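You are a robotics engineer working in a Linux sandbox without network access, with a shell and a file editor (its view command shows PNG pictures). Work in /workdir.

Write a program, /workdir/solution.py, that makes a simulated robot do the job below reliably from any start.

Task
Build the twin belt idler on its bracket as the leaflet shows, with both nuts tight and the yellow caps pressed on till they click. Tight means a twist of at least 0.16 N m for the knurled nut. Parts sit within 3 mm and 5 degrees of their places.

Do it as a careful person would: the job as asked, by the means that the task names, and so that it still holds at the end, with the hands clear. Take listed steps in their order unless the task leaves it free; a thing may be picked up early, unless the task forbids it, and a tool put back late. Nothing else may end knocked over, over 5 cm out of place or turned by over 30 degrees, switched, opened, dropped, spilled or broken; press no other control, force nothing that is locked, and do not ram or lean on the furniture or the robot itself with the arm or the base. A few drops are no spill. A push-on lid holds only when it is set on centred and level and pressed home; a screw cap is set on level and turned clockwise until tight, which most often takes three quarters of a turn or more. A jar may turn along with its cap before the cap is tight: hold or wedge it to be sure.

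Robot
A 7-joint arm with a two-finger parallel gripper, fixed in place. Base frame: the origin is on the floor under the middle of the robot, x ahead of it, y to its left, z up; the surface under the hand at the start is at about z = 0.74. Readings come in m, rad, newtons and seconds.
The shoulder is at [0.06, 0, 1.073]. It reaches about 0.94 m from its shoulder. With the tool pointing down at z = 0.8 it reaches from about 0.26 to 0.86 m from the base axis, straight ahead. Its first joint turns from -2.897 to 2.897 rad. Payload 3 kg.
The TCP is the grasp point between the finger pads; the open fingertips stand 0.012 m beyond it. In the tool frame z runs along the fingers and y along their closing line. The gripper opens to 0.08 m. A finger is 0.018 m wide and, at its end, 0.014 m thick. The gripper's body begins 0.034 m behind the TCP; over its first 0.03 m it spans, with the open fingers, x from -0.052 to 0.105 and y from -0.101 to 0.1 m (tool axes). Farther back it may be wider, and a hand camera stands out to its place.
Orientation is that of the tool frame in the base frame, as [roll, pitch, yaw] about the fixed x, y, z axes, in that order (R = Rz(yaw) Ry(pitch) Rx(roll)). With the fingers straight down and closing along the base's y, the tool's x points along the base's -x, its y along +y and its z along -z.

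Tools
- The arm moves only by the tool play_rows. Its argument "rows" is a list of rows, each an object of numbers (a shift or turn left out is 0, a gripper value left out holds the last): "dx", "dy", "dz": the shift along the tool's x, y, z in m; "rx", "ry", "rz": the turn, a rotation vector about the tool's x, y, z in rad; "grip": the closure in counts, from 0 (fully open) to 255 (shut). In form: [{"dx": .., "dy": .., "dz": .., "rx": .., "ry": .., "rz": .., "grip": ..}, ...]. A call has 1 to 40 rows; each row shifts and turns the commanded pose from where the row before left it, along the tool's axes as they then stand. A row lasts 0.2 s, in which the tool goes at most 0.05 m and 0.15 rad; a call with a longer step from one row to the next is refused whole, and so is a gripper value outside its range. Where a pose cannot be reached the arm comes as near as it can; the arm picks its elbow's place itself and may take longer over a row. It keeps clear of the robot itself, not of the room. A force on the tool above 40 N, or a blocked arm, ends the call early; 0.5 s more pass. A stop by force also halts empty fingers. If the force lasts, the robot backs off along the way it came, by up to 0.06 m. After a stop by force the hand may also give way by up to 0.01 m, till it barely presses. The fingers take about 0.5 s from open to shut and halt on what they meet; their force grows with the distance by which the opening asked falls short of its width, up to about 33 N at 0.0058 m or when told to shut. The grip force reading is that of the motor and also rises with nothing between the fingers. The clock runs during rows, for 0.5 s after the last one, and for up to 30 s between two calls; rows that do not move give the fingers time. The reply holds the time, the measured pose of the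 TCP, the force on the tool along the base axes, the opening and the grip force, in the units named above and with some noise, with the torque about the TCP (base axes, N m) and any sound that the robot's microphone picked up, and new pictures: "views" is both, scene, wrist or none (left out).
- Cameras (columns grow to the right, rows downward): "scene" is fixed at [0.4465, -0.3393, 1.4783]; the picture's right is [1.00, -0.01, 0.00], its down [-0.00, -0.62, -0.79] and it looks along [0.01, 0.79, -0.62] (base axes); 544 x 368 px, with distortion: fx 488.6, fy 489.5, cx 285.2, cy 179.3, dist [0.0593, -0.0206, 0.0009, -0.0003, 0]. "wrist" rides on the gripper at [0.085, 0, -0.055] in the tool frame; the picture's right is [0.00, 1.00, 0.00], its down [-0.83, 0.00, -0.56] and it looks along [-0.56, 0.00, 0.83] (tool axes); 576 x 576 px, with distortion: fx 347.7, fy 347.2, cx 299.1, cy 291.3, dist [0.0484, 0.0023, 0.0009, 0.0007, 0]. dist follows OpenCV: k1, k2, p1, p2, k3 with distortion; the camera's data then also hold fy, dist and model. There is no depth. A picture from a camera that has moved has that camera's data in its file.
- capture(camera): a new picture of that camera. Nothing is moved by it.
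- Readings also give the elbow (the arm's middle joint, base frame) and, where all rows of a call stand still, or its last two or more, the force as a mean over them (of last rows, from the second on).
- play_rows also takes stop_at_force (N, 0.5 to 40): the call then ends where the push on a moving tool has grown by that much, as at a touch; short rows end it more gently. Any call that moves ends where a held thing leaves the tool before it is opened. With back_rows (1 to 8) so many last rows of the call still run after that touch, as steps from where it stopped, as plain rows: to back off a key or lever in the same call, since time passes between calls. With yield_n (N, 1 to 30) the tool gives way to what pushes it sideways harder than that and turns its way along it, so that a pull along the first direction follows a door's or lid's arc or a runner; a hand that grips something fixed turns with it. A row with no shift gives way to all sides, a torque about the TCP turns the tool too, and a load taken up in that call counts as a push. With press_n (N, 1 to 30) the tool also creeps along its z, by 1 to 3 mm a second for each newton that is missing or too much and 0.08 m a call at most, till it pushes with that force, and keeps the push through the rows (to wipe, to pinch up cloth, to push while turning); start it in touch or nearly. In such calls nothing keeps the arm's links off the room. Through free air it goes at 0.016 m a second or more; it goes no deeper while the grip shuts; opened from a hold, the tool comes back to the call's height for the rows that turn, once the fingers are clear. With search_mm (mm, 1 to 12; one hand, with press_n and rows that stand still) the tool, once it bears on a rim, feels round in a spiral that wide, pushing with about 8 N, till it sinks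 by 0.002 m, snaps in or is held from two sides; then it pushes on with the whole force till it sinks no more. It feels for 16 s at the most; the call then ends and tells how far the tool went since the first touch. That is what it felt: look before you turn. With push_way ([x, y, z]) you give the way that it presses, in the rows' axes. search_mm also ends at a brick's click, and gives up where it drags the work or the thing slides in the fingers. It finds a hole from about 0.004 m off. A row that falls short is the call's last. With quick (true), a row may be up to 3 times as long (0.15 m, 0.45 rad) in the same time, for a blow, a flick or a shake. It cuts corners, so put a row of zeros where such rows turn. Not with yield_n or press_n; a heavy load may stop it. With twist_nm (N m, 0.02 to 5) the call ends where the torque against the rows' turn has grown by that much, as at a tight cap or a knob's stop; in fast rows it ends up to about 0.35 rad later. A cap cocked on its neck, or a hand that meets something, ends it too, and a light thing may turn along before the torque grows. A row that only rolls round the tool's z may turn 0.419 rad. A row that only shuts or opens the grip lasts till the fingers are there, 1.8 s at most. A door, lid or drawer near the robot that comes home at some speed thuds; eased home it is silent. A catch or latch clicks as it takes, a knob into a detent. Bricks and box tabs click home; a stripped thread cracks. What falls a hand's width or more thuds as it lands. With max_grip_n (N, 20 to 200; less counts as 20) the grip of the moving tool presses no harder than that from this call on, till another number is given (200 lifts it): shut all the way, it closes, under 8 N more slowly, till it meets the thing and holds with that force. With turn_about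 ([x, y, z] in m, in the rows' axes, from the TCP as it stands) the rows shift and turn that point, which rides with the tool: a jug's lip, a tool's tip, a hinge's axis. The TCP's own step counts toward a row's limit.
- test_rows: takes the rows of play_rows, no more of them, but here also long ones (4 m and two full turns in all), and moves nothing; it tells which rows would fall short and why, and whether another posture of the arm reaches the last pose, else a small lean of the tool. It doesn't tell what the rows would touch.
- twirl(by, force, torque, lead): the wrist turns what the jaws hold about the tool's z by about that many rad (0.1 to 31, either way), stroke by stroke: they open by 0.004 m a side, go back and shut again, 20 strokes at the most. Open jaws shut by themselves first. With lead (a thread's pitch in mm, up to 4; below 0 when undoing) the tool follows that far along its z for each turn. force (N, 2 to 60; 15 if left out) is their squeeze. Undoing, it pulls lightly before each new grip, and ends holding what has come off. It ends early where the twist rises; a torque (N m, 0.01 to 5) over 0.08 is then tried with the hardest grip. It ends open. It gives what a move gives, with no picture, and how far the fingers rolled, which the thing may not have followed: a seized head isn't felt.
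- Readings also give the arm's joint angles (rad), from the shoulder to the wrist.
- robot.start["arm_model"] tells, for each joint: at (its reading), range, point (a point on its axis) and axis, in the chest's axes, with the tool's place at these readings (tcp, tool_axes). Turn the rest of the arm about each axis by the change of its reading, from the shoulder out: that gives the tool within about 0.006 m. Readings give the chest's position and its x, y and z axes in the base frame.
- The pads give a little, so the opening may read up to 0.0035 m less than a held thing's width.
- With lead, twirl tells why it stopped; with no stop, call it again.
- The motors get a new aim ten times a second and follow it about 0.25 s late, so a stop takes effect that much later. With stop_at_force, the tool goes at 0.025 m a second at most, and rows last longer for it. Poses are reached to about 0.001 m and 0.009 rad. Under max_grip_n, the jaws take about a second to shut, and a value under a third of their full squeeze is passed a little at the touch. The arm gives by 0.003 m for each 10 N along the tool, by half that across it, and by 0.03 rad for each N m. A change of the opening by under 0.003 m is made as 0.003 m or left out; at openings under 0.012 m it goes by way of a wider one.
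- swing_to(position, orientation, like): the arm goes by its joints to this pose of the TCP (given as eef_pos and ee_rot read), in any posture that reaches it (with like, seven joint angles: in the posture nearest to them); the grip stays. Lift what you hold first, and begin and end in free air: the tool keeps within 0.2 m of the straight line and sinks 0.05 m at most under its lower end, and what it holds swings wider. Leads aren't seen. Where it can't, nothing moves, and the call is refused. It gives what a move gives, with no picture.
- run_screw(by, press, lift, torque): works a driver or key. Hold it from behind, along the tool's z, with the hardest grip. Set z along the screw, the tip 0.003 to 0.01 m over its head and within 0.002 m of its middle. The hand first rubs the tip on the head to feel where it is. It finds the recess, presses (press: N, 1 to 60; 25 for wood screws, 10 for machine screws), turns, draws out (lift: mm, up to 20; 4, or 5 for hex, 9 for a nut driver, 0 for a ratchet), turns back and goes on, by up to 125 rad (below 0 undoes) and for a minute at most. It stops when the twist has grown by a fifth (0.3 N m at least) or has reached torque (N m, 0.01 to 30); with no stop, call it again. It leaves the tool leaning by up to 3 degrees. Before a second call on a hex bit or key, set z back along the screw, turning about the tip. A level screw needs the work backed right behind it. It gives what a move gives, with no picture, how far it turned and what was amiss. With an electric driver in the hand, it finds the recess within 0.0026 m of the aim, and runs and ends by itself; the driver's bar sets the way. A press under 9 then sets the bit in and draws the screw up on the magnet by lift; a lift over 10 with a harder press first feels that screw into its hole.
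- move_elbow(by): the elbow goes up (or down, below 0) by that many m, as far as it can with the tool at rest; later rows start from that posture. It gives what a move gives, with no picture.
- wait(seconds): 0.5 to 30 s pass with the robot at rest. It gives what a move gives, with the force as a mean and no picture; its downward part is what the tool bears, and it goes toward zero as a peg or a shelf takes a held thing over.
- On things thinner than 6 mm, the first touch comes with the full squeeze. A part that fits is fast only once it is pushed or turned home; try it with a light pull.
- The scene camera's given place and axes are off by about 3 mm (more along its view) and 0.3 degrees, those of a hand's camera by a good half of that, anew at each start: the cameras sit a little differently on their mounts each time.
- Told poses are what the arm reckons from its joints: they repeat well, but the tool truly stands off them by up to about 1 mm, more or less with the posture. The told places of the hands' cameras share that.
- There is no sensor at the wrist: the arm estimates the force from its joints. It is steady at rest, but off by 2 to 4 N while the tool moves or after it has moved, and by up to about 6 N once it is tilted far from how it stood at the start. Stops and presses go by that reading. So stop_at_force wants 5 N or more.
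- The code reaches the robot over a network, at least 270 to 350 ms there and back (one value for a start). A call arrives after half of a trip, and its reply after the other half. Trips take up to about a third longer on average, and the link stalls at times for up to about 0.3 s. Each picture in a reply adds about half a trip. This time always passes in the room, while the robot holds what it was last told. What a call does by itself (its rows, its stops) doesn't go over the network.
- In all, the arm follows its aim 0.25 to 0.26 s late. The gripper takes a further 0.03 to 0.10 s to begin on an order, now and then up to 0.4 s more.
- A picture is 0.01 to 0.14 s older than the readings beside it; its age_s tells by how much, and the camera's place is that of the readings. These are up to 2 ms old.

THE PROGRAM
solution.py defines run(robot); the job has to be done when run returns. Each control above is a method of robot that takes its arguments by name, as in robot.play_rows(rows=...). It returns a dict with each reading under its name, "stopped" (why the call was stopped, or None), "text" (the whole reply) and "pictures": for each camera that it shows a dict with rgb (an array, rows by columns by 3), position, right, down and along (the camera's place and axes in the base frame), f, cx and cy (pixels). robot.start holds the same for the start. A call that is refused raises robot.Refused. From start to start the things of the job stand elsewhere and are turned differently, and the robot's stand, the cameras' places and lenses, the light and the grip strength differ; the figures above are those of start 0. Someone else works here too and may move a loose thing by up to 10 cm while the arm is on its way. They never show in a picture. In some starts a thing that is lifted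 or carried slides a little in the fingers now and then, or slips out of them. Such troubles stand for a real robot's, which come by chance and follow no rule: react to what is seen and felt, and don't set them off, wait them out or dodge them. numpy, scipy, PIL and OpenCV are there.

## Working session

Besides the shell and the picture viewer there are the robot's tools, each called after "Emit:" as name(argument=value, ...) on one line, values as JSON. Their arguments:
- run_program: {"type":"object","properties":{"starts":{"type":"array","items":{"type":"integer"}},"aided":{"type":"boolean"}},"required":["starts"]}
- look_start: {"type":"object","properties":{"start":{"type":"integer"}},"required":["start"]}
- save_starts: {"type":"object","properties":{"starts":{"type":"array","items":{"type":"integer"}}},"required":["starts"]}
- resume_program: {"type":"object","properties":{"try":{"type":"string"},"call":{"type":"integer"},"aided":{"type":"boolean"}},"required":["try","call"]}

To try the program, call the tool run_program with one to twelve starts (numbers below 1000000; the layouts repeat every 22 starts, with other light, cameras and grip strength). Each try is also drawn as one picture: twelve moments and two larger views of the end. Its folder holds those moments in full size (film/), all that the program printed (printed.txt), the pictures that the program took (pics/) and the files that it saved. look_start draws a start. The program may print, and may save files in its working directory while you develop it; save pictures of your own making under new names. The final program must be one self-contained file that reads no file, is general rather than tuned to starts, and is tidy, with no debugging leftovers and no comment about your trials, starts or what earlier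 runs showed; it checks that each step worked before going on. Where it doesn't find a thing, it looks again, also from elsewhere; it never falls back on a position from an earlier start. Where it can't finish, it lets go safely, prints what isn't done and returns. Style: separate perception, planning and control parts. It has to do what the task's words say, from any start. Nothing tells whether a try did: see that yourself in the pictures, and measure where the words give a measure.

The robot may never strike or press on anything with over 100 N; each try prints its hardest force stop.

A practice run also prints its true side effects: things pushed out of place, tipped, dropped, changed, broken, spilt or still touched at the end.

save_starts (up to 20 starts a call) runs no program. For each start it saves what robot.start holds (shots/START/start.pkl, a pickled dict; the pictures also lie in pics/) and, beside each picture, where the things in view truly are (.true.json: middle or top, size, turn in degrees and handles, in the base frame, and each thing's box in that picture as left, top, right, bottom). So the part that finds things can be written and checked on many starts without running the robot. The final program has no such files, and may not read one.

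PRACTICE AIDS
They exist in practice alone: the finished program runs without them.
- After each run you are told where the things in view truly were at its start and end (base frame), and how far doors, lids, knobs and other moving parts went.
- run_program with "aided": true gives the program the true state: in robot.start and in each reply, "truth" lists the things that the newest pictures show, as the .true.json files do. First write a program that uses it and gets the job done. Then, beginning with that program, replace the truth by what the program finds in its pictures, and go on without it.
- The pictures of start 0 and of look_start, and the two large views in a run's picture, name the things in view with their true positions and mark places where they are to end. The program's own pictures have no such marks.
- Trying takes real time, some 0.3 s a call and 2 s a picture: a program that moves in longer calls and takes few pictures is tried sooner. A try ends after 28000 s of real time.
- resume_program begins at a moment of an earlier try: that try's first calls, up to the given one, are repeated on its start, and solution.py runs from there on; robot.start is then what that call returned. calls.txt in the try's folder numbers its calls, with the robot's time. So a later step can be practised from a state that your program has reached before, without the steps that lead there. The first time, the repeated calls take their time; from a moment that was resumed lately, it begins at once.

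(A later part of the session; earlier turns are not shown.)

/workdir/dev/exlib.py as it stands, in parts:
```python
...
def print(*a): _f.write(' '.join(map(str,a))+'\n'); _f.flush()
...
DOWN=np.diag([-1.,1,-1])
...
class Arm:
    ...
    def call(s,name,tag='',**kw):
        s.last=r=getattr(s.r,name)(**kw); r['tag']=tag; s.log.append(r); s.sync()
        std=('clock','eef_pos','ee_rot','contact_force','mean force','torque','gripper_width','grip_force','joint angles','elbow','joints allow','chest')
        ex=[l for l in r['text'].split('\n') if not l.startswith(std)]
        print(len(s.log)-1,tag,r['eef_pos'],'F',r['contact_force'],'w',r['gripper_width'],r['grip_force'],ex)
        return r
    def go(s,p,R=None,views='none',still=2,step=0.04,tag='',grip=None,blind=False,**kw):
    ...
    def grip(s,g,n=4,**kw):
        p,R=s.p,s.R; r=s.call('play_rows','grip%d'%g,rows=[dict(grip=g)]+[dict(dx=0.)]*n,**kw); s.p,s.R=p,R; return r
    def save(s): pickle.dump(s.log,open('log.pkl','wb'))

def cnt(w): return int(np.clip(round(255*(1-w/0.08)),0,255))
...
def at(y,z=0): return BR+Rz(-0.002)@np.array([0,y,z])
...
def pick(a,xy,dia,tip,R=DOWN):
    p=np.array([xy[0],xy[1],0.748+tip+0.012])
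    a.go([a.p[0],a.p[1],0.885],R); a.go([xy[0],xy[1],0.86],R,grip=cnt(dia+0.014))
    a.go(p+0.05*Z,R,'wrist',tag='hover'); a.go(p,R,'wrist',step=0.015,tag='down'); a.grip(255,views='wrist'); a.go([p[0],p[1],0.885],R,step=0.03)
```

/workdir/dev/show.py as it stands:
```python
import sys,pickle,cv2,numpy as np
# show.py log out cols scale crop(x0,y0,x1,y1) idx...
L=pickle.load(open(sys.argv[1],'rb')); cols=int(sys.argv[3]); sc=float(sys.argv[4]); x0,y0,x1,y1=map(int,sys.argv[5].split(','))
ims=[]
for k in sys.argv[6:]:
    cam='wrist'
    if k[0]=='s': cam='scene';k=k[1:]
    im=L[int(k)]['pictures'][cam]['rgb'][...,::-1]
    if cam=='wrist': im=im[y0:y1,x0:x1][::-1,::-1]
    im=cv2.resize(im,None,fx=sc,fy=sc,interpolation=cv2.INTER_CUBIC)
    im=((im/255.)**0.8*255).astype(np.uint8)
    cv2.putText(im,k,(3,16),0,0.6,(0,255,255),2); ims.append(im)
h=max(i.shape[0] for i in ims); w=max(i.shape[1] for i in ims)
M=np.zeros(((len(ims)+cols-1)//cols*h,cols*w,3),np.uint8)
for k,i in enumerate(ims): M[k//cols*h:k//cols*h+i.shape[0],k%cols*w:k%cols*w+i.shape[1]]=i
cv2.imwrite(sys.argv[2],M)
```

Emit:
run_program(starts=[8], aided=true)

```text
start 8: the program ran to its end; ended at 184 s after 72 calls; force stops 0; side effects: none; picture: runs/007_start8/film.png
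truly, at the start (base frame, m): spacer ring middle [0.631, 0.476, 0.753], turned -100.0 degrees; ball bearing middle [0.711, 0.469, 0.753], turned -100.0 degrees; ball bearing middle [0.689, 0.347, 0.753], turned -100.0 degrees; distance tube middle [0.609, 0.358, 0.755], turned -100.0 degrees; plain pulley middle [0.809, -0.166, 0.764], turned -83.0 degrees; dust shield middle [0.727, -0.176, 0.753], turned -83.0 degrees; rubber mount middle [0.781, 0.408, 0.758], turned -100.0 degrees; mount liner middle [0.841, -0.334, 0.761], turned -83.0 degrees; spacer ring middle [0.62, 0.417, 0.753], turned -100.0 degrees; ball bearing middle [0.7, 0.408, 0.753], turned -100.0 degrees; ball bearing middle [0.678, 0.286, 0.753], turned -100.0 degrees; distance tube middle [0.599, 0.304, 0.755], turned -100.0 degrees; ribbed pulley middle [0.819, -0.256, 0.764], turned -83.0 degrees; dust shield middle [0.737, -0.26, 0.753], turned -83.0 degrees; rubber mount middle [0.765, 0.319, 0.758], turned -100.0 degrees; mount liner middle [0.781, -0.341, 0.761], turned -83.0 degrees
truly, at the end (base frame, m): spacer ring middle [0.631, 0.476, 0.753], turned -100.0 degrees; ball bearing middle [0.711, 0.469, 0.753], turned -100.0 degrees; ball bearing middle [0.689, 0.347, 0.753], turned -100.0 degrees; distance tube middle [0.609, 0.358, 0.755], turned -100.0 degrees; plain pulley middle [0.74, 0.092, 0.789], turned -83.0 degrees; dust shield middle [0.727, -0.176, 0.753], turned -83.0 degrees; rubber mount middle [0.781, 0.408, 0.758], turned -100.0 degrees; mount liner middle [0.841, -0.334, 0.761], turned -83.0 degrees; ball bearing middle [0.7, 0.408, 0.753], turned -100.0 degrees; ball bearing middle [0.74, 0.092, 0.777], turned -100.0 degrees; distance tube middle [0.74,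 0.092, 0.789], turned -100.0 degrees; ribbed pulley middle [0.819, -0.256, 0.764], turned -83.0 degrees; dust shield middle [0.737, -0.26, 0.753], turned -83.0 degrees; rubber mount middle [0.741, 0.144, 0.76], turned -85.0 degrees; mount liner middle [0.665, 0.194, 0.749], turned -93.0 degrees; knurled nut middle [0.652, -0.173, 0.754], turned -83.0 degrees
```

```bash
cd /workdir; grep -v '^[0-9]*  0\.8' runs/007*/log.txt | cut -c1-330
```

```text
1  0.9500 [0.6497, 0.1999, 0.95] F [-2.6, 0.1, -0.8] w 0.08 0.0 []
4 hover 0.8230 [0.7656, 0.3186, 0.8231] F [-2.9, 0.7, -0.1] w 0.044 0.0 []
5 down 0.7730 [0.7651, 0.3199, 0.7738] F [0.5, -1.4, 1.2] w 0.044 0.2 []
6 grip255 [0.7651, 0.3198, 0.7739] F [0.7, -1.9, 2.1] w 0.0247 23.0 []
9 above 0.7939 [0.7427, 0.1426, 0.8035] F [-6.4, -1.0, 17.6] w 0.0247 22.8 []
10 insert 0.7739 [0.7429, 0.1429, 0.803] F [-0.7, 2.4, 2.5] w 0.0247 23.0 ["stopped in row 4: the force on the tool changed by as much as was asked; the commanded pose now lies on the row's line, as far along as the tool got"]
11 press12 [0.7442, 0.1419, 0.8025] F [-4.5, -0.6, 12.1] w 0.0247 23.3 []
12 press22 [0.7445, 0.1417, 0.802] F [-9.0, -2.3, 22.8] w 0.0247 23.5 []
13 grip121 [0.7446, 0.1418, 0.8019] F [-0.5, 1.0, -0.1] w 0.0418 0.0 []
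17 hover 0.8290 [0.7825, -0.3408, 0.8244] F [-1.8, -0.5, 1.1] w 0.0358 0.1 []
18 down 0.7790 [0.7812, -0.3404, 0.7763] F [-0.4, -0.1, 1.9] w 0.0358 0.1 []
19 grip255 [0.7811, -0.3406, 0.7763] F [-1.1, -0.1, 1.8] w 0.0214 23.3 []
22 above 0.8089 [0.7412, 0.1433, 0.8108] F [0.9, 0.1, 4.2] w 0.0214 23.0 []
23 insert 0.7829 [0.742, 0.1434, 0.8093] F [-2.0, 1.3, 1.5] w 0.0214 23.1 ["stopped in row 4: the force on the tool changed by as much as was asked; the commanded pose now lies on the row's line, as far along as the tool got"]
24 press12 [0.7417, 0.1426, 0.8035] F [-1.8, 0.4, 11.3] w 0.0214 22.9 []
25 press22 [0.7425, 0.1419, 0.803] F [-7.5, -0.9, 21.4] w 0.0214 22.7 []
26 grip147 [0.7433, 0.1421, 0.8029] F [0.1, 1.9, 3.6] w 0.0343 0.0 []
30 hover 0.8120 [0.6182, 0.4174, 0.8127] F [0.1, 0.3, 0.8] w 0.0383 0.0 []
31 down 0.7620 [0.6192, 0.417, 0.7625] F [-0.5, 2.0, 0.0] w 0.0383 0.1 []
32 grip255 [0.6192, 0.4171, 0.7625] F [-0.4, 1.6, 0.1] w 0.0232 23.3 []
35 above 0.8589 [0.7413, 0.0921, 0.8594] F [-0.9, 1.0, 0.7] w 0.0232 23.5 []
36 insert 0.8079 [0.7413, 0.0918, 0.8507] F [-0.4, 0.2, -0.7] w 0.0232 23.2 ["stopped in row 7: the force on the tool changed by as much as was asked; the commanded pose now lies on the row's line, as far along as the tool got"]
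37 grip140 [0.7413, 0.0918, 0.851] F [-0.4, 0.1, -0.4] w 0.0362 0.1 []
41 hover 0.8120 [0.6778, 0.2858, 0.8119] F [-1.4, 1.3, 1.0] w 0.0462 0.0 []
42 down 0.7620 [0.6779, 0.2857, 0.7615] F [1.6, 0.7, 0.6] w 0.0462 0.1 []
43 grip255 [0.6779, 0.2857, 0.7615] F [1.7, 0.8, 0.8] w 0.0311 23.1 []
46 above 0.8589 [0.7412, 0.0919, 0.8594] F [0.1, -1.1, 0.9] w 0.0311 22.6 []
47 insert 0.8079 [0.7408, 0.0915, 0.8073] F [-0.9, -0.1, 0.7] w 0.0311 23.3 []
48 grip115 [0.7408, 0.0915, 0.8073] F [-1.0, -0.1, 1.1] w 0.0442 0.1 []
52 hover 0.8150 [0.5991, 0.304, 0.8147] F [-0.1, -1.0, 2.2] w 0.0322 0.1 []
53 down 0.7650 [0.5993, 0.304, 0.7653] F [-1.6, -0.2, 1.1] w 0.0322 0.0 []
54 grip255 [0.5993, 0.304, 0.7653] F [-1.4, 0.0, 1.0] w 0.0172 23.3 []
57 above 0.8619 [0.7405, 0.0913, 0.8619] F [-1.1, 1.3, 1.3] w 0.0172 23.2 []
58 insert 0.8079 [0.7401, 0.0914, 0.8095] F [-2.0, 0.7, 2.2] w 0.0172 22.7 []
59 grip159 [0.7401, 0.0915, 0.8094] F [-2.0, 1.4, 1.1] w 0.0302 0.0 []
63 hover 0.8320 [0.8094, -0.1664, 0.8316] F [-1.3, -0.1, -0.8] w 0.0702 0.1 []
64 down 0.7820 [0.8095, -0.1649, 0.7826] F [-1.2, -0.1, 0.9] w 0.0702 0.2 []
65 grip255 [0.8095, -0.1651, 0.7821] F [-1.6, 0.7, 1.7] w 0.0556 22.5 []
68 above 0.8789 [0.7401, 0.0911, 0.8786] F [0.9, -1.6, -2.4] w 0.0556 23.2 []
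69 insert 0.8069 [0.7409, 0.0919, 0.8068] F [-1.8, 0.5, -1.3] w 0.0556 23.1 []
70 press12 [0.7417, 0.0918, 0.8069] F [-1.2, 0.5, 7.4] w 0.0556 23.2 []
71 grip38 [0.7416, 0.0919, 0.8069] F [-1.6, 2.4, 2.2] w 0.0676 0.1 []
```

```bash
cd /workdir; python3 dev/show.py runs/007_start8/log.pkl pics/t.png 4 1.15 100,130,500,500 4 6 9 19 22 35 38 46 47 57 68 72
```

```text
(no output)
```

View /workdir/pics/t.png

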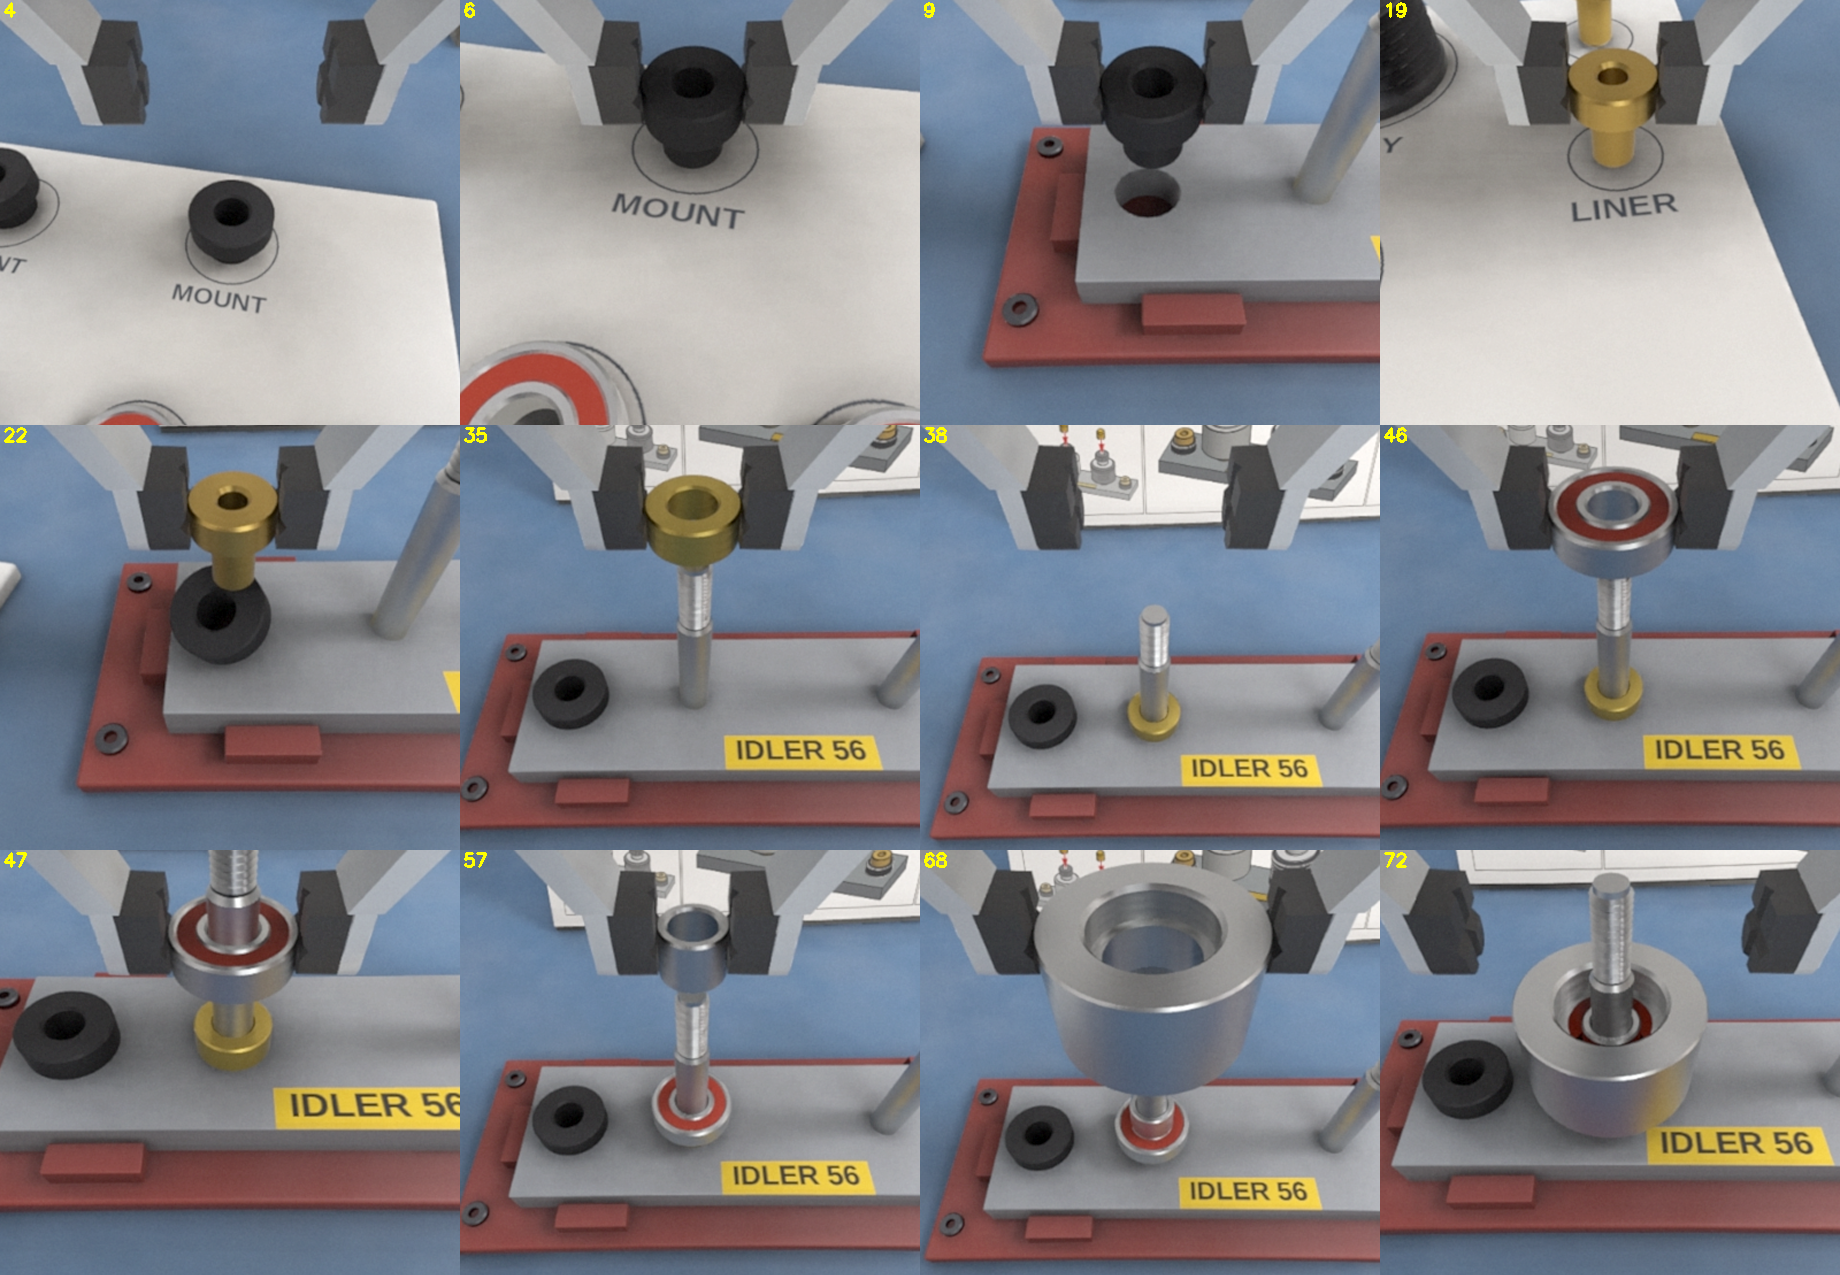

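```bash
cd /workdir; cat >> dev/exlib.py <<'E'
def put(a,y,tip,ztop,zend,R=DOWN,f=7):
    o=(tip+0.012)*Z
    a.go(np.r_[at(y)[:2],0.885],R)
    a.go(at(y,ztop+0.006)+o,R,'wrist',step=0.02,tag='above')
    a.go(at(y,zend)+o,R,'wrist',step=0.002,tag='insert',stop_at_force=f,blind=True)
def release(a,dia):
    a.grip(cnt(dia+0.012),views='wrist'); a.go(a.p+0.03*Z,step=0.01,views='wrist',tag='up')
def press(a,n,k=10,**kw):
    a.call('play_rows','press%d'%n,rows=[dict(dx=0.)]*k,press_n=n,views='wrist',**kw)
E
cat dev/exlib.py > solution.py; cat >> solution.py <<'E'
def run(robot):
    a=Arm(robot)
    pick(a,(0.689,0.347),0.032,0.004); put(a,0.042,0.004,0.076,0.036); release(a,0.032)
    pick(a,(0.727,-0.176),0.022,0.004); put(a,0.042,0.004,0.076,0.042); release(a,0.022)
    pick(a,(0.652,-0.173),0.030,0.003); put(a,0.042,0.003,0.076,0.052); press(a,6)
    for k in range(6):
        r=a.call('twirl','twirl',by=6 if k==0 else 25,force=15,torque=0.25,lead=1.5)
        print(r['text'].split('\n')[0],[k for k in r])
        a.call('play_rows','look',rows=[dict(dx=0.)],views='wrist')
        if 'tight' in r['text'] or 'twist' in r['text']: break
    release(a,0.03)
    pick(a,(0.667,-0.299),0.018,0.006); put(a,0.042,0.006,0.076,0.062); press(a,12); press(a,22); release(a,0.018)
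    a.grip(255); a.go(at(0.042,0.07+0.012),DOWN,'wrist',step=0.002,tag='touch',stop_at_force=7); press(a,15);press(a,28); a.go(a.p+0.03*Z,views='wrist',tag='up')
    a.save()
E
```

```text
(no output)
```

Emit:
resume_program(try="runs/007_start8", call=72)

```text
start 8: the program ran to its end; ended at 475 s after 58 calls; force stops 0; side effects: none; picture: runs/008_start8/film.png
truly, at the start (base frame, m): spacer ring middle [0.631, 0.476, 0.753], turned -100.0 degrees; ball bearing middle [0.711, 0.469, 0.753], turned -100.0 degrees; ball bearing middle [0.689, 0.347, 0.753], turned -100.0 degrees; distance tube middle [0.609, 0.358, 0.755], turned -100.0 degrees; plain pulley middle [0.809, -0.166, 0.764], turned -83.0 degrees; dust shield middle [0.727, -0.176, 0.753], turned -83.0 degrees; rubber mount middle [0.781, 0.408, 0.758], turned -100.0 degrees; mount liner middle [0.841, -0.334, 0.761], turned -83.0 degrees; spacer ring middle [0.62, 0.417, 0.753], turned -100.0 degrees; ball bearing middle [0.7, 0.408, 0.753], turned -100.0 degrees; ball bearing middle [0.678, 0.286, 0.753], turned -100.0 degrees; distance tube middle [0.599, 0.304, 0.755], turned -100.0 degrees; ribbed pulley middle [0.819, -0.256, 0.764], turned -83.0 degrees; dust shield middle [0.737, -0.26, 0.753], turned -83.0 degrees; rubber mount middle [0.765, 0.319, 0.758], turned -100.0 degrees; mount liner middle [0.781, -0.341, 0.761], turned -83.0 degrees
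truly, at the end (base frame, m): spacer ring middle [0.631, 0.476, 0.753], turned -100.0 degrees; ball bearing middle [0.711, 0.469, 0.753], turned -100.0 degrees; distance tube middle [0.609, 0.358, 0.755], turned -100.0 degrees; plain pulley middle [0.741, 0.092, 0.789], turned -83.0 degrees; dust shield middle [0.741, 0.092, 0.811], turned -84.0 degrees; rubber mount middle [0.781, 0.408, 0.758], turned -100.0 degrees; mount liner middle [0.841, -0.334, 0.761], turned -83.0 degrees; ball bearing middle [0.7, 0.408, 0.753], turned -100.0 degrees; ribbed pulley middle [0.819, -0.256, 0.764], turned -83.0 degrees; dust shield middle [0.737, -0.26, 0.753], turned -83.0 degrees; rubber mount middle [0.741, 0.144, 0.76], turned -85.0 degrees; mount liner middle [0.665, 0.194, 0.749], turned -93.0 degrees; knurled nut middle [0.74, 0.092, 0.823], turned -129.0 degrees; thread cap middle [0.74, 0.092, 0.836], turned -81.0 degrees; knurled nut middle [0.66, -0.236, 0.754], turned -83.0 degrees; thread cap middle [0.674, -0.353, 0.755], turned -83.0 degrees
```

```bash
cd /workdir; grep -v '^[0-9]*  0\.8' runs/008*/log.txt | grep -v 'hover\|down' | sed "s/; the commanded pose now lies on the row's line, as far along as the tool got//" | cut -c1-530
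```

```text
5 grip255 [0.6891, 0.3474, 0.7641] F [-1.4, -1.0, 0.3] w 0.031 22.8 []
8 above 0.8609 [0.741, 0.0912, 0.8616] F [-2.9, -0.6, -0.8] w 0.031 23.3 []
9 insert 0.8149 [0.7409, 0.0918, 0.8173] F [-1.1, 0.3, 2.6] w 0.031 23.5 ["stopped in row 26: the force on the tool changed by as much as was asked"]
10 grip115 [0.7409, 0.0918, 0.8173] F [-0.7, 0.3, 2.5] w 0.0439 0.0 []
11 up 0.8473 [0.7405, 0.0917, 0.8467] F [-1.1, 0.1, -3.2] w 0.0439 0.1 []
16 grip255 [0.727, -0.1759, 0.7638] F [-2.0, 0.6, 1.9] w 0.0232 23.3 []
19 above 0.8609 [0.74, 0.0911, 0.8607] F [0.4, 0.3, -0.7] w 0.0232 22.7 []
20 insert 0.8209 [0.7404, 0.0912, 0.8218] F [-1.1, -0.8, 2.8] w 0.0232 22.7 ["stopped in row 21: the force on the tool changed by as much as was asked"]
21 grip147 [0.7405, 0.0912, 0.8218] F [-1.1, -0.4, 2.7] w 0.0341 0.0 []
22 up 0.8518 [0.7401, 0.0913, 0.8514] F [-1.4, 0.9, -0.8] w 0.0341 0.1 []
27 grip255 [0.6517, -0.1734, 0.7626] F [0.5, 0.9, 1.2] w 0.0293 23.7 []
30 above 0.8599 [0.7413, 0.0906, 0.8605] F [-0.7, -1.2, 1.0] w 0.0293 23.2 []
31 insert 0.8299 [0.7412, 0.0908, 0.8509] F [-0.3, 1.2, -1.8] w 0.0293 22.7 ["stopped in row 8: the force on the tool changed by as much as was asked"]
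32 press6 [0.7403, 0.0914, 0.8412] F [-4.3, 2.1, 5.8] w 0.0293 22.8 []
33 twirl [0.741, 0.0913, 0.8392] F [-0.5, 0.8, 0.8] w 0.0454 0.1 ['fingers rolled: 6.004', 'strokes: 4']
clock: 290.4 ['stopped', 'text', 'clock', 'eef_pos', 'ee_rot', 'contact_force', 'mean force', 'torque', 'gripper_width', 'grip_force', 'joint angles', 'elbow', 'chest position', 'chest axes', 'fingers rolled', 'strokes', 'pictures', 'tag']
34 look [0.741, 0.0913, 0.8391] F [-0.5, 0.8, 0.9] w 0.0454 0.0 []
35 twirl [0.7408, 0.0913, 0.8364] F [0.5, 2.9, 1.4] w 0.0454 0.0 ['fingers rolled: 17.977', 'strokes: 7']
clock: 354.1 ['stopped', 'text', 'clock', 'eef_pos', 'ee_rot', 'contact_force', 'mean force', 'torque', 'gripper_width', 'grip_force', 'joint angles', 'elbow', 'chest position', 'chest axes', 'fingers rolled', 'strokes', 'pictures', 'tag']
36 look [0.7408, 0.0913, 0.8364] F [0.6, 2.7, 1.3] w 0.0454 0.2 []
37 twirl [0.741, 0.0914, 0.8361] F [-1.2, 0.0, -0.8] w 0.0457 0.0 ['fingers rolled: 14.416', 'strokes: 7', 'stopped: the twist at the wrist rose to the torque asked for']
clock: 423.6 ['stopped', 'text', 'clock', 'eef_pos', 'ee_rot', 'contact_force', 'mean force', 'torque', 'gripper_width', 'grip_force', 'joint angles', 'elbow', 'chest position', 'chest axes', 'fingers rolled', 'strokes', 'pictures', 'tag']
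38 look [0.741, 0.0914, 0.8361] F [-1.0, 0.2, -0.9] w 0.0457 0.1 []
39 grip121 [0.741, 0.0914, 0.8361] F [-1.1, 0.1, -0.8] w 0.0418 0.2 []
40 up 0.8661 [0.7408, 0.0912, 0.8664] F [-1.6, 1.3, -0.6] w 0.0418 0.0 []
45 grip255 [0.6662, -0.299, 0.7661] F [-0.6, 0.3, 0.6] w 0.0173 23.4 []
48 above 0.8629 [0.7407, 0.0909, 0.8631] F [-2.9, -0.2, 1.7] w 0.0173 23.3 []
49 insert 0.8429 [0.7408, 0.091, 0.8545] F [-2.5, 0.6, 2.7] w 0.0173 23.5 ["stopped in row 8: the force on the tool changed by as much as was asked"]
50 press12 [0.7397, 0.0914, 0.8466] F [-5.3, 2.5, 10.9] w 0.0173 22.5 ['heard: snap']
51 press22 [0.7423, 0.0914, 0.8415] F [-8.6, 0.4, 21.1] w 0.0175 23.4 []
52 grip159 [0.7423, 0.0914, 0.8416] F [-1.0, 1.4, 2.1] w 0.0304 0.1 []
53 up 0.8715 [0.7412, 0.0908, 0.8602] F [-1.7, 2.4, -1.4] w 0.0304 0.1 []
54 grip255 [0.7412, 0.0908, 0.8601] F [-1.6, 2.3, -1.4] w 0.0 15.9 []
55 touch 0.8449 [0.7412, 0.0907, 0.857] F [-1.0, 1.0, 0.8] w 0.0 16.4 ["stopped in row 4: the force on the tool changed by as much as was asked"]
56 press15 [0.7415, 0.091, 0.8569] F [-7.1, 0.3, 15.1] w 0.0 16.2 []
57 press28 [0.7417, 0.0912, 0.8568] F [-11.5, 0.5, 27.2] w 0.0 16.0 []
58 up 0.8868 [0.7409, 0.0912, 0.8711] F [-1.2, 1.2, -0.5] w 0.0 16.5 []
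```

```bash
cd /workdir; python3 dev/show.py runs/008_start8/log.pkl pics/t.png 4 1.5 150,220,450,500 9 11 20 31 32 34 36 38 40 49 50 53; ls -l --time-style=full-iso runs/008_start8 solution.py | cut -c30-
```

```text
 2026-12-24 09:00:00.913093505 +0000 solution.py



2694 1970-01-01 00:00:00.000000000 +0000 calls.txt
4096 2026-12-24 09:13:49.916261177 +0000 film
7071 1970-01-01 00:00:00.000000000 +0000 film.png
6875 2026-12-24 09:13:32.324260534 +0000 log.pkl
5886 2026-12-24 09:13:32.272260532 +0000 log.txt
4096 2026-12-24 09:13:32.247809096 +0000 pics
   0 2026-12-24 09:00:15.306345197 +0000 printed.txt
4028 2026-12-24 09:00:15.021704214 +0000 solution.py
```

View /workdir/pics/t.png

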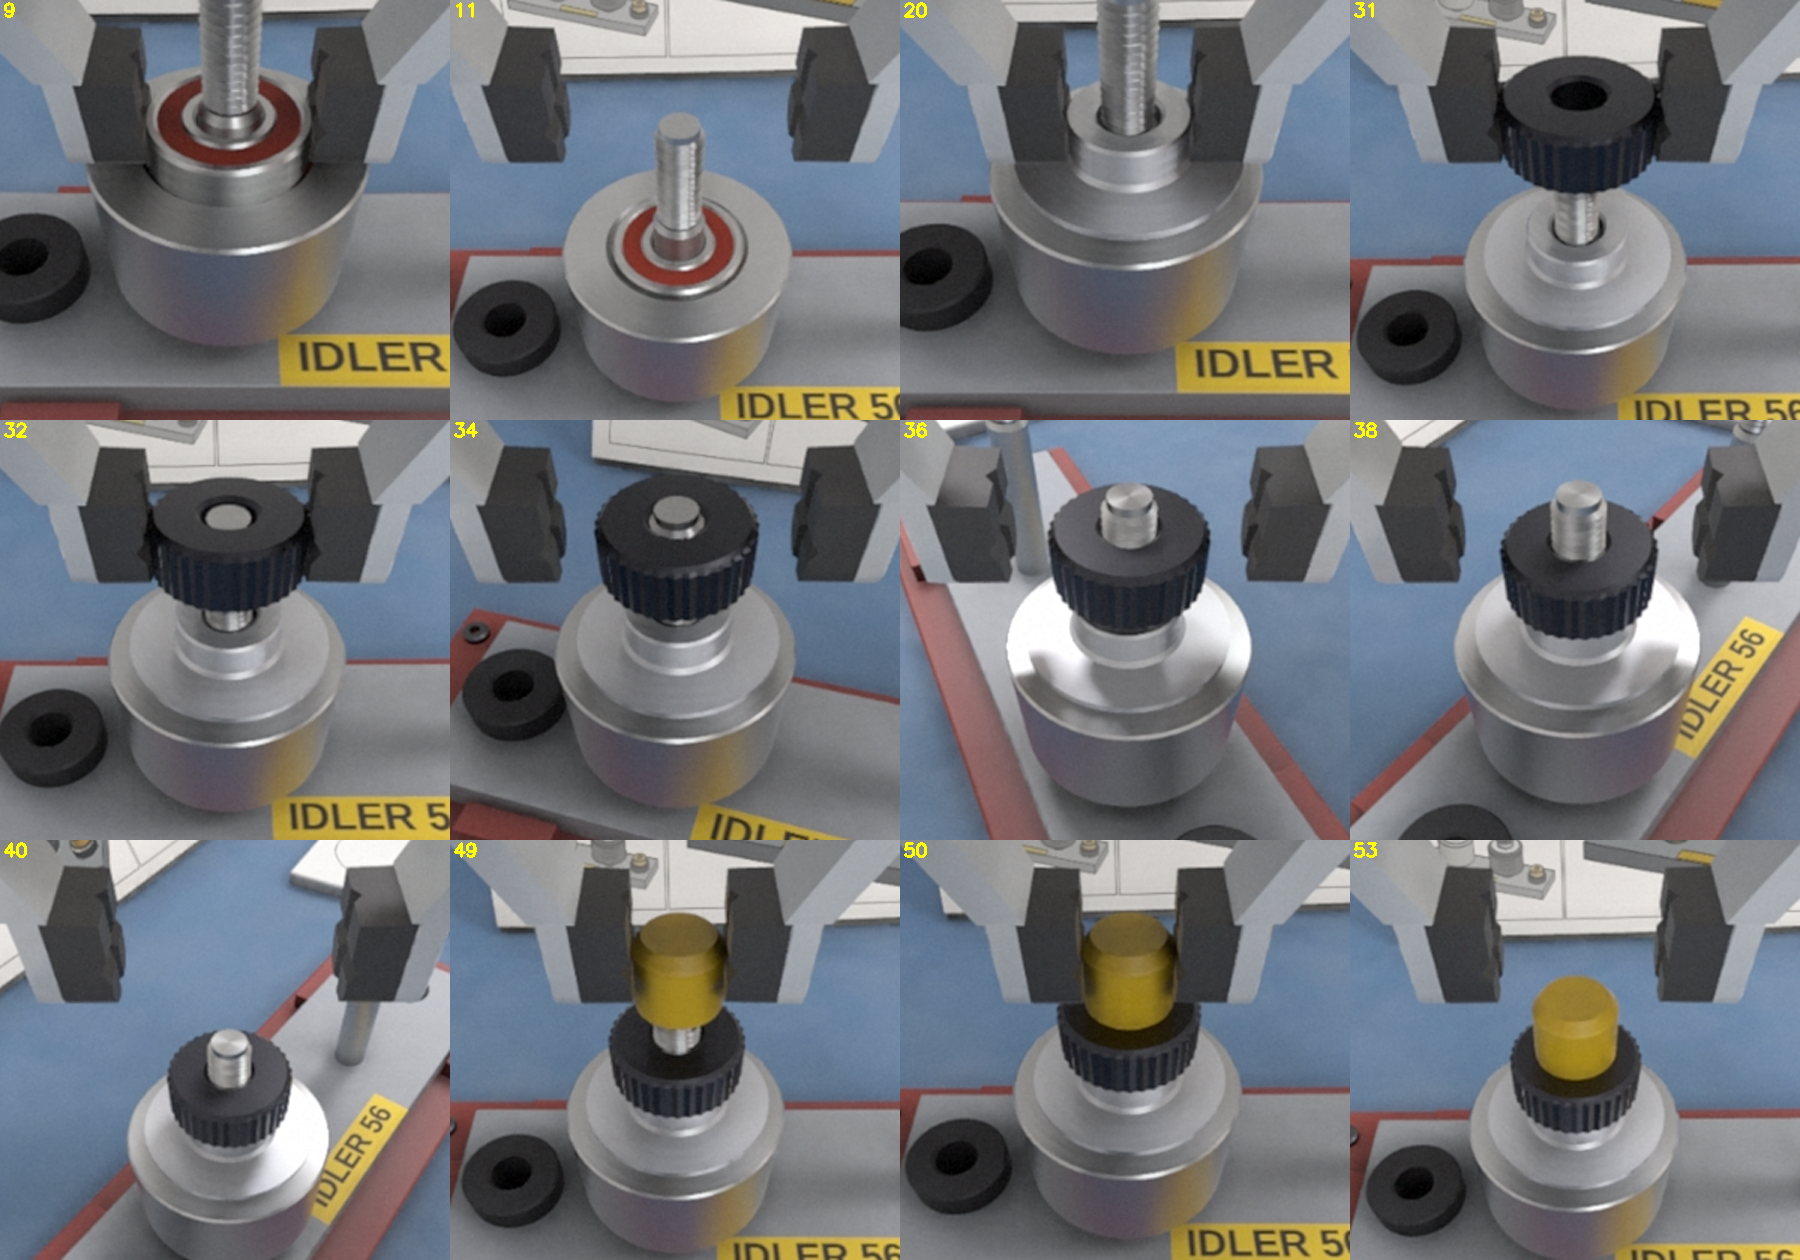

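```bash
cd /workdir; for r in 005 006 007; do stat -c '%y %n' runs/${r}_start8/{solution.py,log.pkl} | cut -c12-19,36-; done; stat -c '%z %n' runs/008_start8/pics/*wrist.png | cut -c12-19,57- | paste - - - -; cat runs/008_start8/calls.txt | sed -n '100,115p' | paste - - - -
```

```text
08:50:08 runs/005_start8/solution.py
08:51:33 runs/005_start8/log.pkl
08:53:26 runs/006_start8/solution.py
08:54:41 runs/006_start8/log.pkl
08:55:22 runs/007_start8/solution.py
08:59:12 runs/007_start8/log.pkl
09:03:25/098_wrist.png	09:03:30/102_wrist.png	09:03:33/103_wrist.png	09:03:37/104_wrist.png
09:03:46/108_wrist.png	09:03:56/109_wrist.png	09:04:01/111_wrist.png	09:04:04/112_wrist.png
09:04:08/115_wrist.png	09:04:11/116_wrist.png	09:04:15/118_wrist.png	09:04:24/121_wrist.png
09:04:33/122_wrist.png	09:04:38/124_wrist.png	09:04:41/125_wrist.png	09:04:45/128_wrist.png
09:04:47/129_wrist.png	09:04:51/131_wrist.png	09:05:01/134_wrist.png	09:05:07/135_wrist.png
09:05:19/136_wrist.png	09:06:43/140_wrist.png	09:09:11/143_wrist.png	09:11:50/146_wrist.png
09:11:52/147_wrist.png	09:11:54/148_wrist.png	09:11:58/151_wrist.png	09:12:00/152_wrist.png
09:12:02/153_wrist.png	09:12:10/157_wrist.png	09:12:16/158_wrist.png	09:12:30/159_wrist.png
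09:12:45/160_wrist.png	09:12:56/161_wrist.png	09:12:58/162_wrist.png	09:13:03/164_wrist.png
09:13:16/165_wrist.png	09:13:27/166_wrist.png	09:13:32/168_wrist.png	
100 251.9 s play_rows	101 254.8 s play_rows	102 256.5 s play_rows	103 259.2 s play_rows
104 262.4 s play_rows	105 290.4 s twirl	106 291.5 s play_rows	107 354.1 s twirl
108 355.2 s play_rows	109 423.6 s twirl	110 424.7 s play_rows	111 426.8 s play_rows
112 429.0 s play_rows	113 432.1 s play_rows	114 435.3 s play_rows	115 437.1 s play_rows
```

```bash
cd /workdir; sed -i "s/'w',r\['gripper_width'\]/'T',r['torque'][2],'q7',r['joint angles'][6],'w',r['gripper_width']/" dev/exlib.py; cat dev/exlib.py > solution.py; cat >> solution.py <<'E'
def run(robot):
    a=Arm(robot)
    P=lambda tag,rows,**k:a.call('play_rows',tag,rows=rows,**k)
    S=dict(dx=0.)
    P('relax',[dict(dz=-0.002),S,S])
    def turn(tag,by,step,lead,pre=[],post=[],**k):
        n=int(np.ceil(abs(by)/step)); return P(tag,pre+[dict(rz=by/n,dz=lead*by/n/6.283)]*n+post,**k)
    tot=0
    for k in range(10):
        q=a.last['joint angles'][6]
        r=turn('fwd',1.8-q,0.41,0.0015,twist_nm=0.3)
        tot+=r['joint angles'][6]-q; print('total',tot)
        st=r['stopped']
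        P('rest',[S,S])
        P('open',[dict(grip=cnt(0.04)),S],views='wrist' if k%2==0 or st else 'none')
        q=a.last['joint angles'][6]
        turn('back',-3.4-q,0.41,0,post=[S])
        P('shut',[dict(grip=cnt(0.0275)),S])
        if st: break
    P('shut',[dict(grip=255),S])
    for tw in (0.25,0.35,0.5,2):
        turn('tight%.2f'%tw,0.6,0.03,0,twist_nm=tw)
        P('rest',[S,S]); P('open',[dict(grip=cnt(0.04)),S],views='wrist');P('shut',[dict(grip=255),S])
    P('open',[dict(grip=cnt(0.04)),S]); P('up',[dict(dz=-0.03),S],views='wrist')
    a.save()
E
```

```text
(no output)
```

Emit:
resume_program(try="runs/008_start8", call=104)

```text
start 8: the program ran to its end; ended at 415 s after 70 calls; force stops 0; side effects: none; picture: runs/009_start8/film.png
truly, at the start (base frame, m): spacer ring middle [0.631, 0.476, 0.753], turned -100.0 degrees; ball bearing middle [0.711, 0.469, 0.753], turned -100.0 degrees; ball bearing middle [0.689, 0.347, 0.753], turned -100.0 degrees; distance tube middle [0.609, 0.358, 0.755], turned -100.0 degrees; plain pulley middle [0.809, -0.166, 0.764], turned -83.0 degrees; dust shield middle [0.727, -0.176, 0.753], turned -83.0 degrees; rubber mount middle [0.781, 0.408, 0.758], turned -100.0 degrees; mount liner middle [0.841, -0.334, 0.761], turned -83.0 degrees; spacer ring middle [0.62, 0.417, 0.753], turned -100.0 degrees; ball bearing middle [0.7, 0.408, 0.753], turned -100.0 degrees; ball bearing middle [0.678, 0.286, 0.753], turned -100.0 degrees; distance tube middle [0.599, 0.304, 0.755], turned -100.0 degrees; ribbed pulley middle [0.819, -0.256, 0.764], turned -83.0 degrees; dust shield middle [0.737, -0.26, 0.753], turned -83.0 degrees; rubber mount middle [0.765, 0.319, 0.758], turned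 -100.0 degrees; mount liner middle [0.781, -0.341, 0.761], turned -83.0 degrees
truly, at the end (base frame, m): spacer ring middle [0.631, 0.476, 0.753], turned -100.0 degrees; ball bearing middle [0.711, 0.469, 0.753], turned -100.0 degrees; distance tube middle [0.609, 0.358, 0.755], turned -100.0 degrees; plain pulley middle [0.74, 0.092, 0.789], turned -83.0 degrees; dust shield middle [0.741, 0.092, 0.811], turned -84.0 degrees; rubber mount middle [0.781, 0.408, 0.758], turned -100.0 degrees; mount liner middle [0.841, -0.334, 0.761], turned -83.0 degrees; ball bearing middle [0.7, 0.408, 0.753], turned -100.0 degrees; ribbed pulley middle [0.819, -0.256, 0.764], turned -83.0 degrees; dust shield middle [0.737, -0.26, 0.753], turned -83.0 degrees; rubber mount middle [0.74, 0.143, 0.76], turned -85.0 degrees; mount liner middle [0.665, 0.194, 0.749], turned -93.0 degrees; knurled nut middle [0.74, 0.092, 0.823], turned -172.0 degrees; thread cap middle [0.667, -0.299, 0.755], turned -83.0 degrees; knurled nut middle [0.66, -0.236, 0.754], turned -83.0 degrees; thread cap middle [0.674, -0.353, 0.755], turned -83.0 degrees
```

```bash
cd /workdir; cat runs/009*/log.txt | sed "s/; the commanded pose now lies on the row's line, as far along as the tool got//" | cut -c1-230
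```

```text
1 relax [0.7404, 0.0911, 0.841] F [-2.0, 2.6, 2.3] T -0.03 q7 0.143 w 0.0293 23.3 []
2 fwd [0.7409, 0.0917, 0.8411] F [-2.9, 1.9, 3.8] T -0.13 q7 1.635 w 0.0293 22.8 []
total 1.492
3 rest [0.7409, 0.0917, 0.8411] F [-3.0, 1.9, 4.1] T -0.12 q7 1.637 w 0.0293 22.6 []
4 open [0.7412, 0.0906, 0.8402] F [-1.1, 0.9, 2.1] T 0.02 q7 1.635 w 0.0403 0.0 []
5 back [0.7407, 0.0908, 0.8407] F [-0.1, -0.7, 0.6] T -0.12 q7 -2.913 w 0.0403 0.0 []
6 shut [0.7406, 0.0911, 0.8409] F [0.2, 0.0, -0.6] T -0.2 q7 -2.913 w 0.0295 9.1 []
7 fwd [0.7407, 0.0913, 0.8398] F [-3.3, 2.9, 5.3] T -0.11 q7 1.342 w 0.0295 8.6 []
total 5.747
8 rest [0.7407, 0.0913, 0.8398] F [-3.1, 2.4, 5.2] T -0.1 q7 1.342 w 0.0295 9.0 []
9 open [0.7409, 0.091, 0.8398] F [-1.5, 0.3, 1.5] T -0.11 q7 1.34 w 0.0395 0.0 []
10 back [0.7409, 0.0913, 0.8398] F [-0.8, 1.3, -0.1] T -0.2 q7 -2.937 w 0.0395 0.1 []
11 shut [0.741, 0.0913, 0.8399] F [-0.6, 1.0, -0.4] T -0.18 q7 -2.934 w 0.0295 8.9 []
12 fwd [0.7409, 0.0915, 0.8386] F [-3.1, 1.4, 2.5] T -0.15 q7 1.335 w 0.0295 8.9 []
total 10.016
13 rest [0.7409, 0.0915, 0.8386] F [-1.9, 1.2, 2.4] T -0.15 q7 1.333 w 0.0295 9.0 []
14 open [0.7407, 0.0911, 0.8383] F [0.3, 1.7, -1.1] T 0.01 q7 1.332 w 0.0395 0.1 []
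15 back [0.741, 0.0912, 0.8379] F [1.5, 0.7, 1.2] T -0.15 q7 -2.936 w 0.0395 0.1 []
16 shut [0.7411, 0.0912, 0.838] F [1.4, 0.7, 0.6] T -0.14 q7 -2.932 w 0.0295 9.2 []
17 fwd [0.7409, 0.0914, 0.8371] F [-4.9, 4.2, 0.1] T -0.09 q7 1.335 w 0.0295 9.5 []
total 14.283
18 rest [0.7409, 0.0914, 0.8371] F [-4.8, 4.3, 0.2] T -0.07 q7 1.335 w 0.0295 8.5 []
19 open [0.7409, 0.0914, 0.8371] F [-0.7, 2.2, 0.1] T -0.32 q7 1.34 w 0.0395 0.0 []
20 back [0.741, 0.0906, 0.8368] F [-1.8, 0.2, -1.2] T -0.38 q7 -2.948 w 0.0395 0.1 []
21 shut [0.7409, 0.091, 0.8368] F [-0.6, 0.0, -1.0] T -0.25 q7 -2.946 w 0.0295 8.8 []
22 fwd [0.741, 0.0912, 0.8357] F [-1.1, 0.1, 0.1] T -0.09 q7 1.333 w 0.0295 9.0 []
total 18.561999999999998
23 rest [0.7409, 0.0912, 0.8357] F [-0.6, -0.4, 0.1] T -0.1 q7 1.332 w 0.0295 9.0 []
24 open [0.741, 0.0912, 0.8358] F [-0.2, -0.3, 0.2] T -0.07 q7 1.332 w 0.0395 0.1 []
25 back [0.7415, 0.0905, 0.8358] F [0.0, -0.2, -0.5] T -0.03 q7 -2.939 w 0.0395 0.1 []
26 shut [0.7414, 0.091, 0.8359] F [-0.8, 0.4, -1.3] T -0.03 q7 -2.936 w 0.0295 9.1 []
27 fwd [0.7409, 0.0918, 0.8349] F [-3.5, 2.6, 1.1] T -0.23 q7 1.34 w 0.0295 9.2 []
total 22.837999999999997
28 rest [0.7409, 0.0918, 0.8349] F [-2.9, 2.8, 1.4] T -0.23 q7 1.339 w 0.0295 9.0 []
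29 open [0.7414, 0.091, 0.8345] F [-3.4, 1.6, 1.2] T 0.0 q7 1.332 w 0.0395 0.0 []
30 back [0.7409, 0.0907, 0.8347] F [-0.5, -0.4, -1.4] T -0.1 q7 -2.927 w 0.0395 0.0 []
31 shut [0.741, 0.0909, 0.8349] F [-0.6, 0.0, -1.5] T -0.11 q7 -2.923 w 0.0295 6.9 []
32 fwd [0.7407, 0.0913, 0.8337] F [-0.3, 1.7, 1.0] T -0.14 q7 1.328 w 0.0296 6.8 []
total 27.089
33 rest [0.7407, 0.0913, 0.8337] F [0.0, 1.3, 0.5] T -0.15 q7 1.326 w 0.0296 7.3 []
34 open [0.7407, 0.0913, 0.8337] F [-0.5, 1.6, 0.8] T -0.13 q7 1.326 w 0.0396 0.1 []
35 back [0.7411, 0.0907, 0.8334] F [-1.2, 1.2, 1.3] T -0.12 q7 -2.937 w 0.0396 0.1 []
36 shut [0.7408, 0.0911, 0.8331] F [-1.0, 0.0, 0.8] T -0.16 q7 -2.934 w 0.0295 9.2 []
37 fwd [0.741, 0.0912, 0.8323] F [-0.7, 1.4, 0.7] T -0.21 q7 1.333 w 0.0295 9.1 []
total 31.355999999999998
38 rest [0.741, 0.0912, 0.8323] F [-0.5, 1.3, 0.7] T -0.21 q7 1.332 w 0.0295 9.1 []
39 open [0.741, 0.0913, 0.8323] F [-0.4, 1.5, 1.0] T -0.17 q7 1.332 w 0.0395 0.0 []
40 back [0.7409, 0.0905, 0.8323] F [-2.6, 0.2, -0.5] T -0.03 q7 -2.929 w 0.0395 0.0 []
41 shut [0.7408, 0.0909, 0.8325] F [-2.0, 0.9, 0.0] T 0.03 q7 -2.925 w 0.0295 6.7 []
42 fwd [0.7409, 0.0908, 0.8313] F [-0.6, 1.4, 1.3] T -0.11 q7 1.328 w 0.0298 8.3 []
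total 35.608999999999995
43 rest [0.7409, 0.0908, 0.8313] F [-0.5, 1.1, 1.3] T -0.12 q7 1.328 w 0.0298 8.5 []
44 open [0.7409, 0.0908, 0.8313] F [-0.9, 2.1, 0.9] T -0.11 q7 1.328 w 0.0397 0.0 []
45 back [0.7404, 0.0909, 0.8305] F [-0.7, 1.8, 0.6] T -0.37 q7 -2.927 w 0.0397 0.0 []
46 shut [0.7405, 0.0909, 0.8308] F [-0.7, 1.6, 0.3] T -0.34 q7 -2.925 w 0.0298 9.4 []
47 fwd [0.7407, 0.0911, 0.8309] F [-1.4, 0.1, -0.7] T 0.03 q7 -2.78 w 0.0295 8.8 ['stopped in row 2: the torque grew by the amount asked; the commanded pose is now the measured one']
total 35.754
48 rest [0.7407, 0.0911, 0.8309] F [-1.2, 1.1, -0.4] T -0.03 q7 -2.782 w 0.0295 8.3 []
49 open [0.7407, 0.0911, 0.8309] F [-1.6, 0.0, -1.3] T -0.11 q7 -2.782 w 0.0395 0.0 []
50 back [0.7401, 0.0909, 0.8309] F [-1.3, 1.5, 1.4] T 0.0 q7 -3.349 w 0.0395 0.0 []
51 shut [0.7401, 0.0908, 0.8309] F [-1.3, 1.1, 1.3] T -0.03 q7 -3.346 w 0.0296 9.3 []
52 shut [0.7401, 0.0908, 0.831] F [-1.5, 1.3, 1.3] T -0.02 q7 -3.346 w 0.0294 22.2 []
53 tight0.25 [0.7403, 0.091, 0.8309] F [-1.8, 0.5, 0.2] T 0.02 q7 -3.215 w 0.0292 22.7 ['stopped in row 6: the torque grew by the amount asked; the commanded pose is now the measured one']
54 rest [0.7403, 0.091, 0.8309] F [-1.6, 0.7, 0.0] T 0.01 q7 -3.215 w 0.0292 22.0 []
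55 open [0.7403, 0.091, 0.831] F [-1.8, 0.8, 0.4] T 0.06 q7 -3.215 w 0.0402 0.1 []
56 shut [0.7403, 0.091, 0.831] F [-1.7, 0.9, 0.3] T 0.05 q7 -3.215 w 0.0292 22.6 []
57 tight0.35 [0.7403, 0.0909, 0.831] F [-1.4, -1.1, -1.1] T 0.04 q7 -3.152 w 0.0292 23.4 ['stopped in row 4: the torque grew by the amount asked; the commanded pose is now the measured one']
58 rest [0.7403, 0.0909, 0.831] F [-1.4, -1.0, -1.3] T 0.04 q7 -3.152 w 0.0292 23.6 []
59 open [0.7403, 0.091, 0.831] F [-1.3, -1.1, -1.2] T 0.09 q7 -3.152 w 0.0402 0.2 []
60 shut [0.7403, 0.091, 0.831] F [-1.5, -1.2, -1.1] T 0.09 q7 -3.152 w 0.0292 23.4 []
61 tight0.50 [0.7399, 0.0912, 0.831] F [0.9, 0.5, 0.6] T 0.04 q7 -2.611 w 0.0289 22.4 []
62 rest [0.7399, 0.0912, 0.831] F [0.8, 0.3, 0.6] T 0.01 q7 -2.611 w 0.0289 22.9 []
63 open [0.7399, 0.0912, 0.831] F [1.0, 0.0, 0.6] T -0.15 q7 -2.611 w 0.0398 0.1 []
64 shut [0.7399, 0.0912, 0.831] F [1.1, -0.1, 0.5] T -0.16 q7 -2.611 w 0.0289 23.2 []
65 tight2.00 [0.7403, 0.0914, 0.8313] F [-0.3, 0.8, 0.1] T 0.14 q7 -2.065 w 0.0292 22.9 []
66 rest [0.7403, 0.0914, 0.8313] F [-0.4, 1.0, 0.3] T 0.11 q7 -2.065 w 0.0292 23.1 []
67 open [0.7403, 0.0914, 0.8313] F [-0.2, 0.9, 0.2] T 0.01 q7 -2.065 w 0.0402 0.0 []
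68 shut [0.7403, 0.0914, 0.8313] F [-0.4, 0.8, 0.4] T 0.02 q7 -2.065 w 0.0292 22.7 []
69 open [0.7403, 0.0914, 0.8313] F [-0.5, -0.2, -0.4] T 0.01 q7 -2.063 w 0.0402 0.1 []
70 up [0.7412, 0.0912, 0.861] F [1.2, 1.4, 1.2] T -0.16 q7 -2.075 w 0.0402 0.1 []
```

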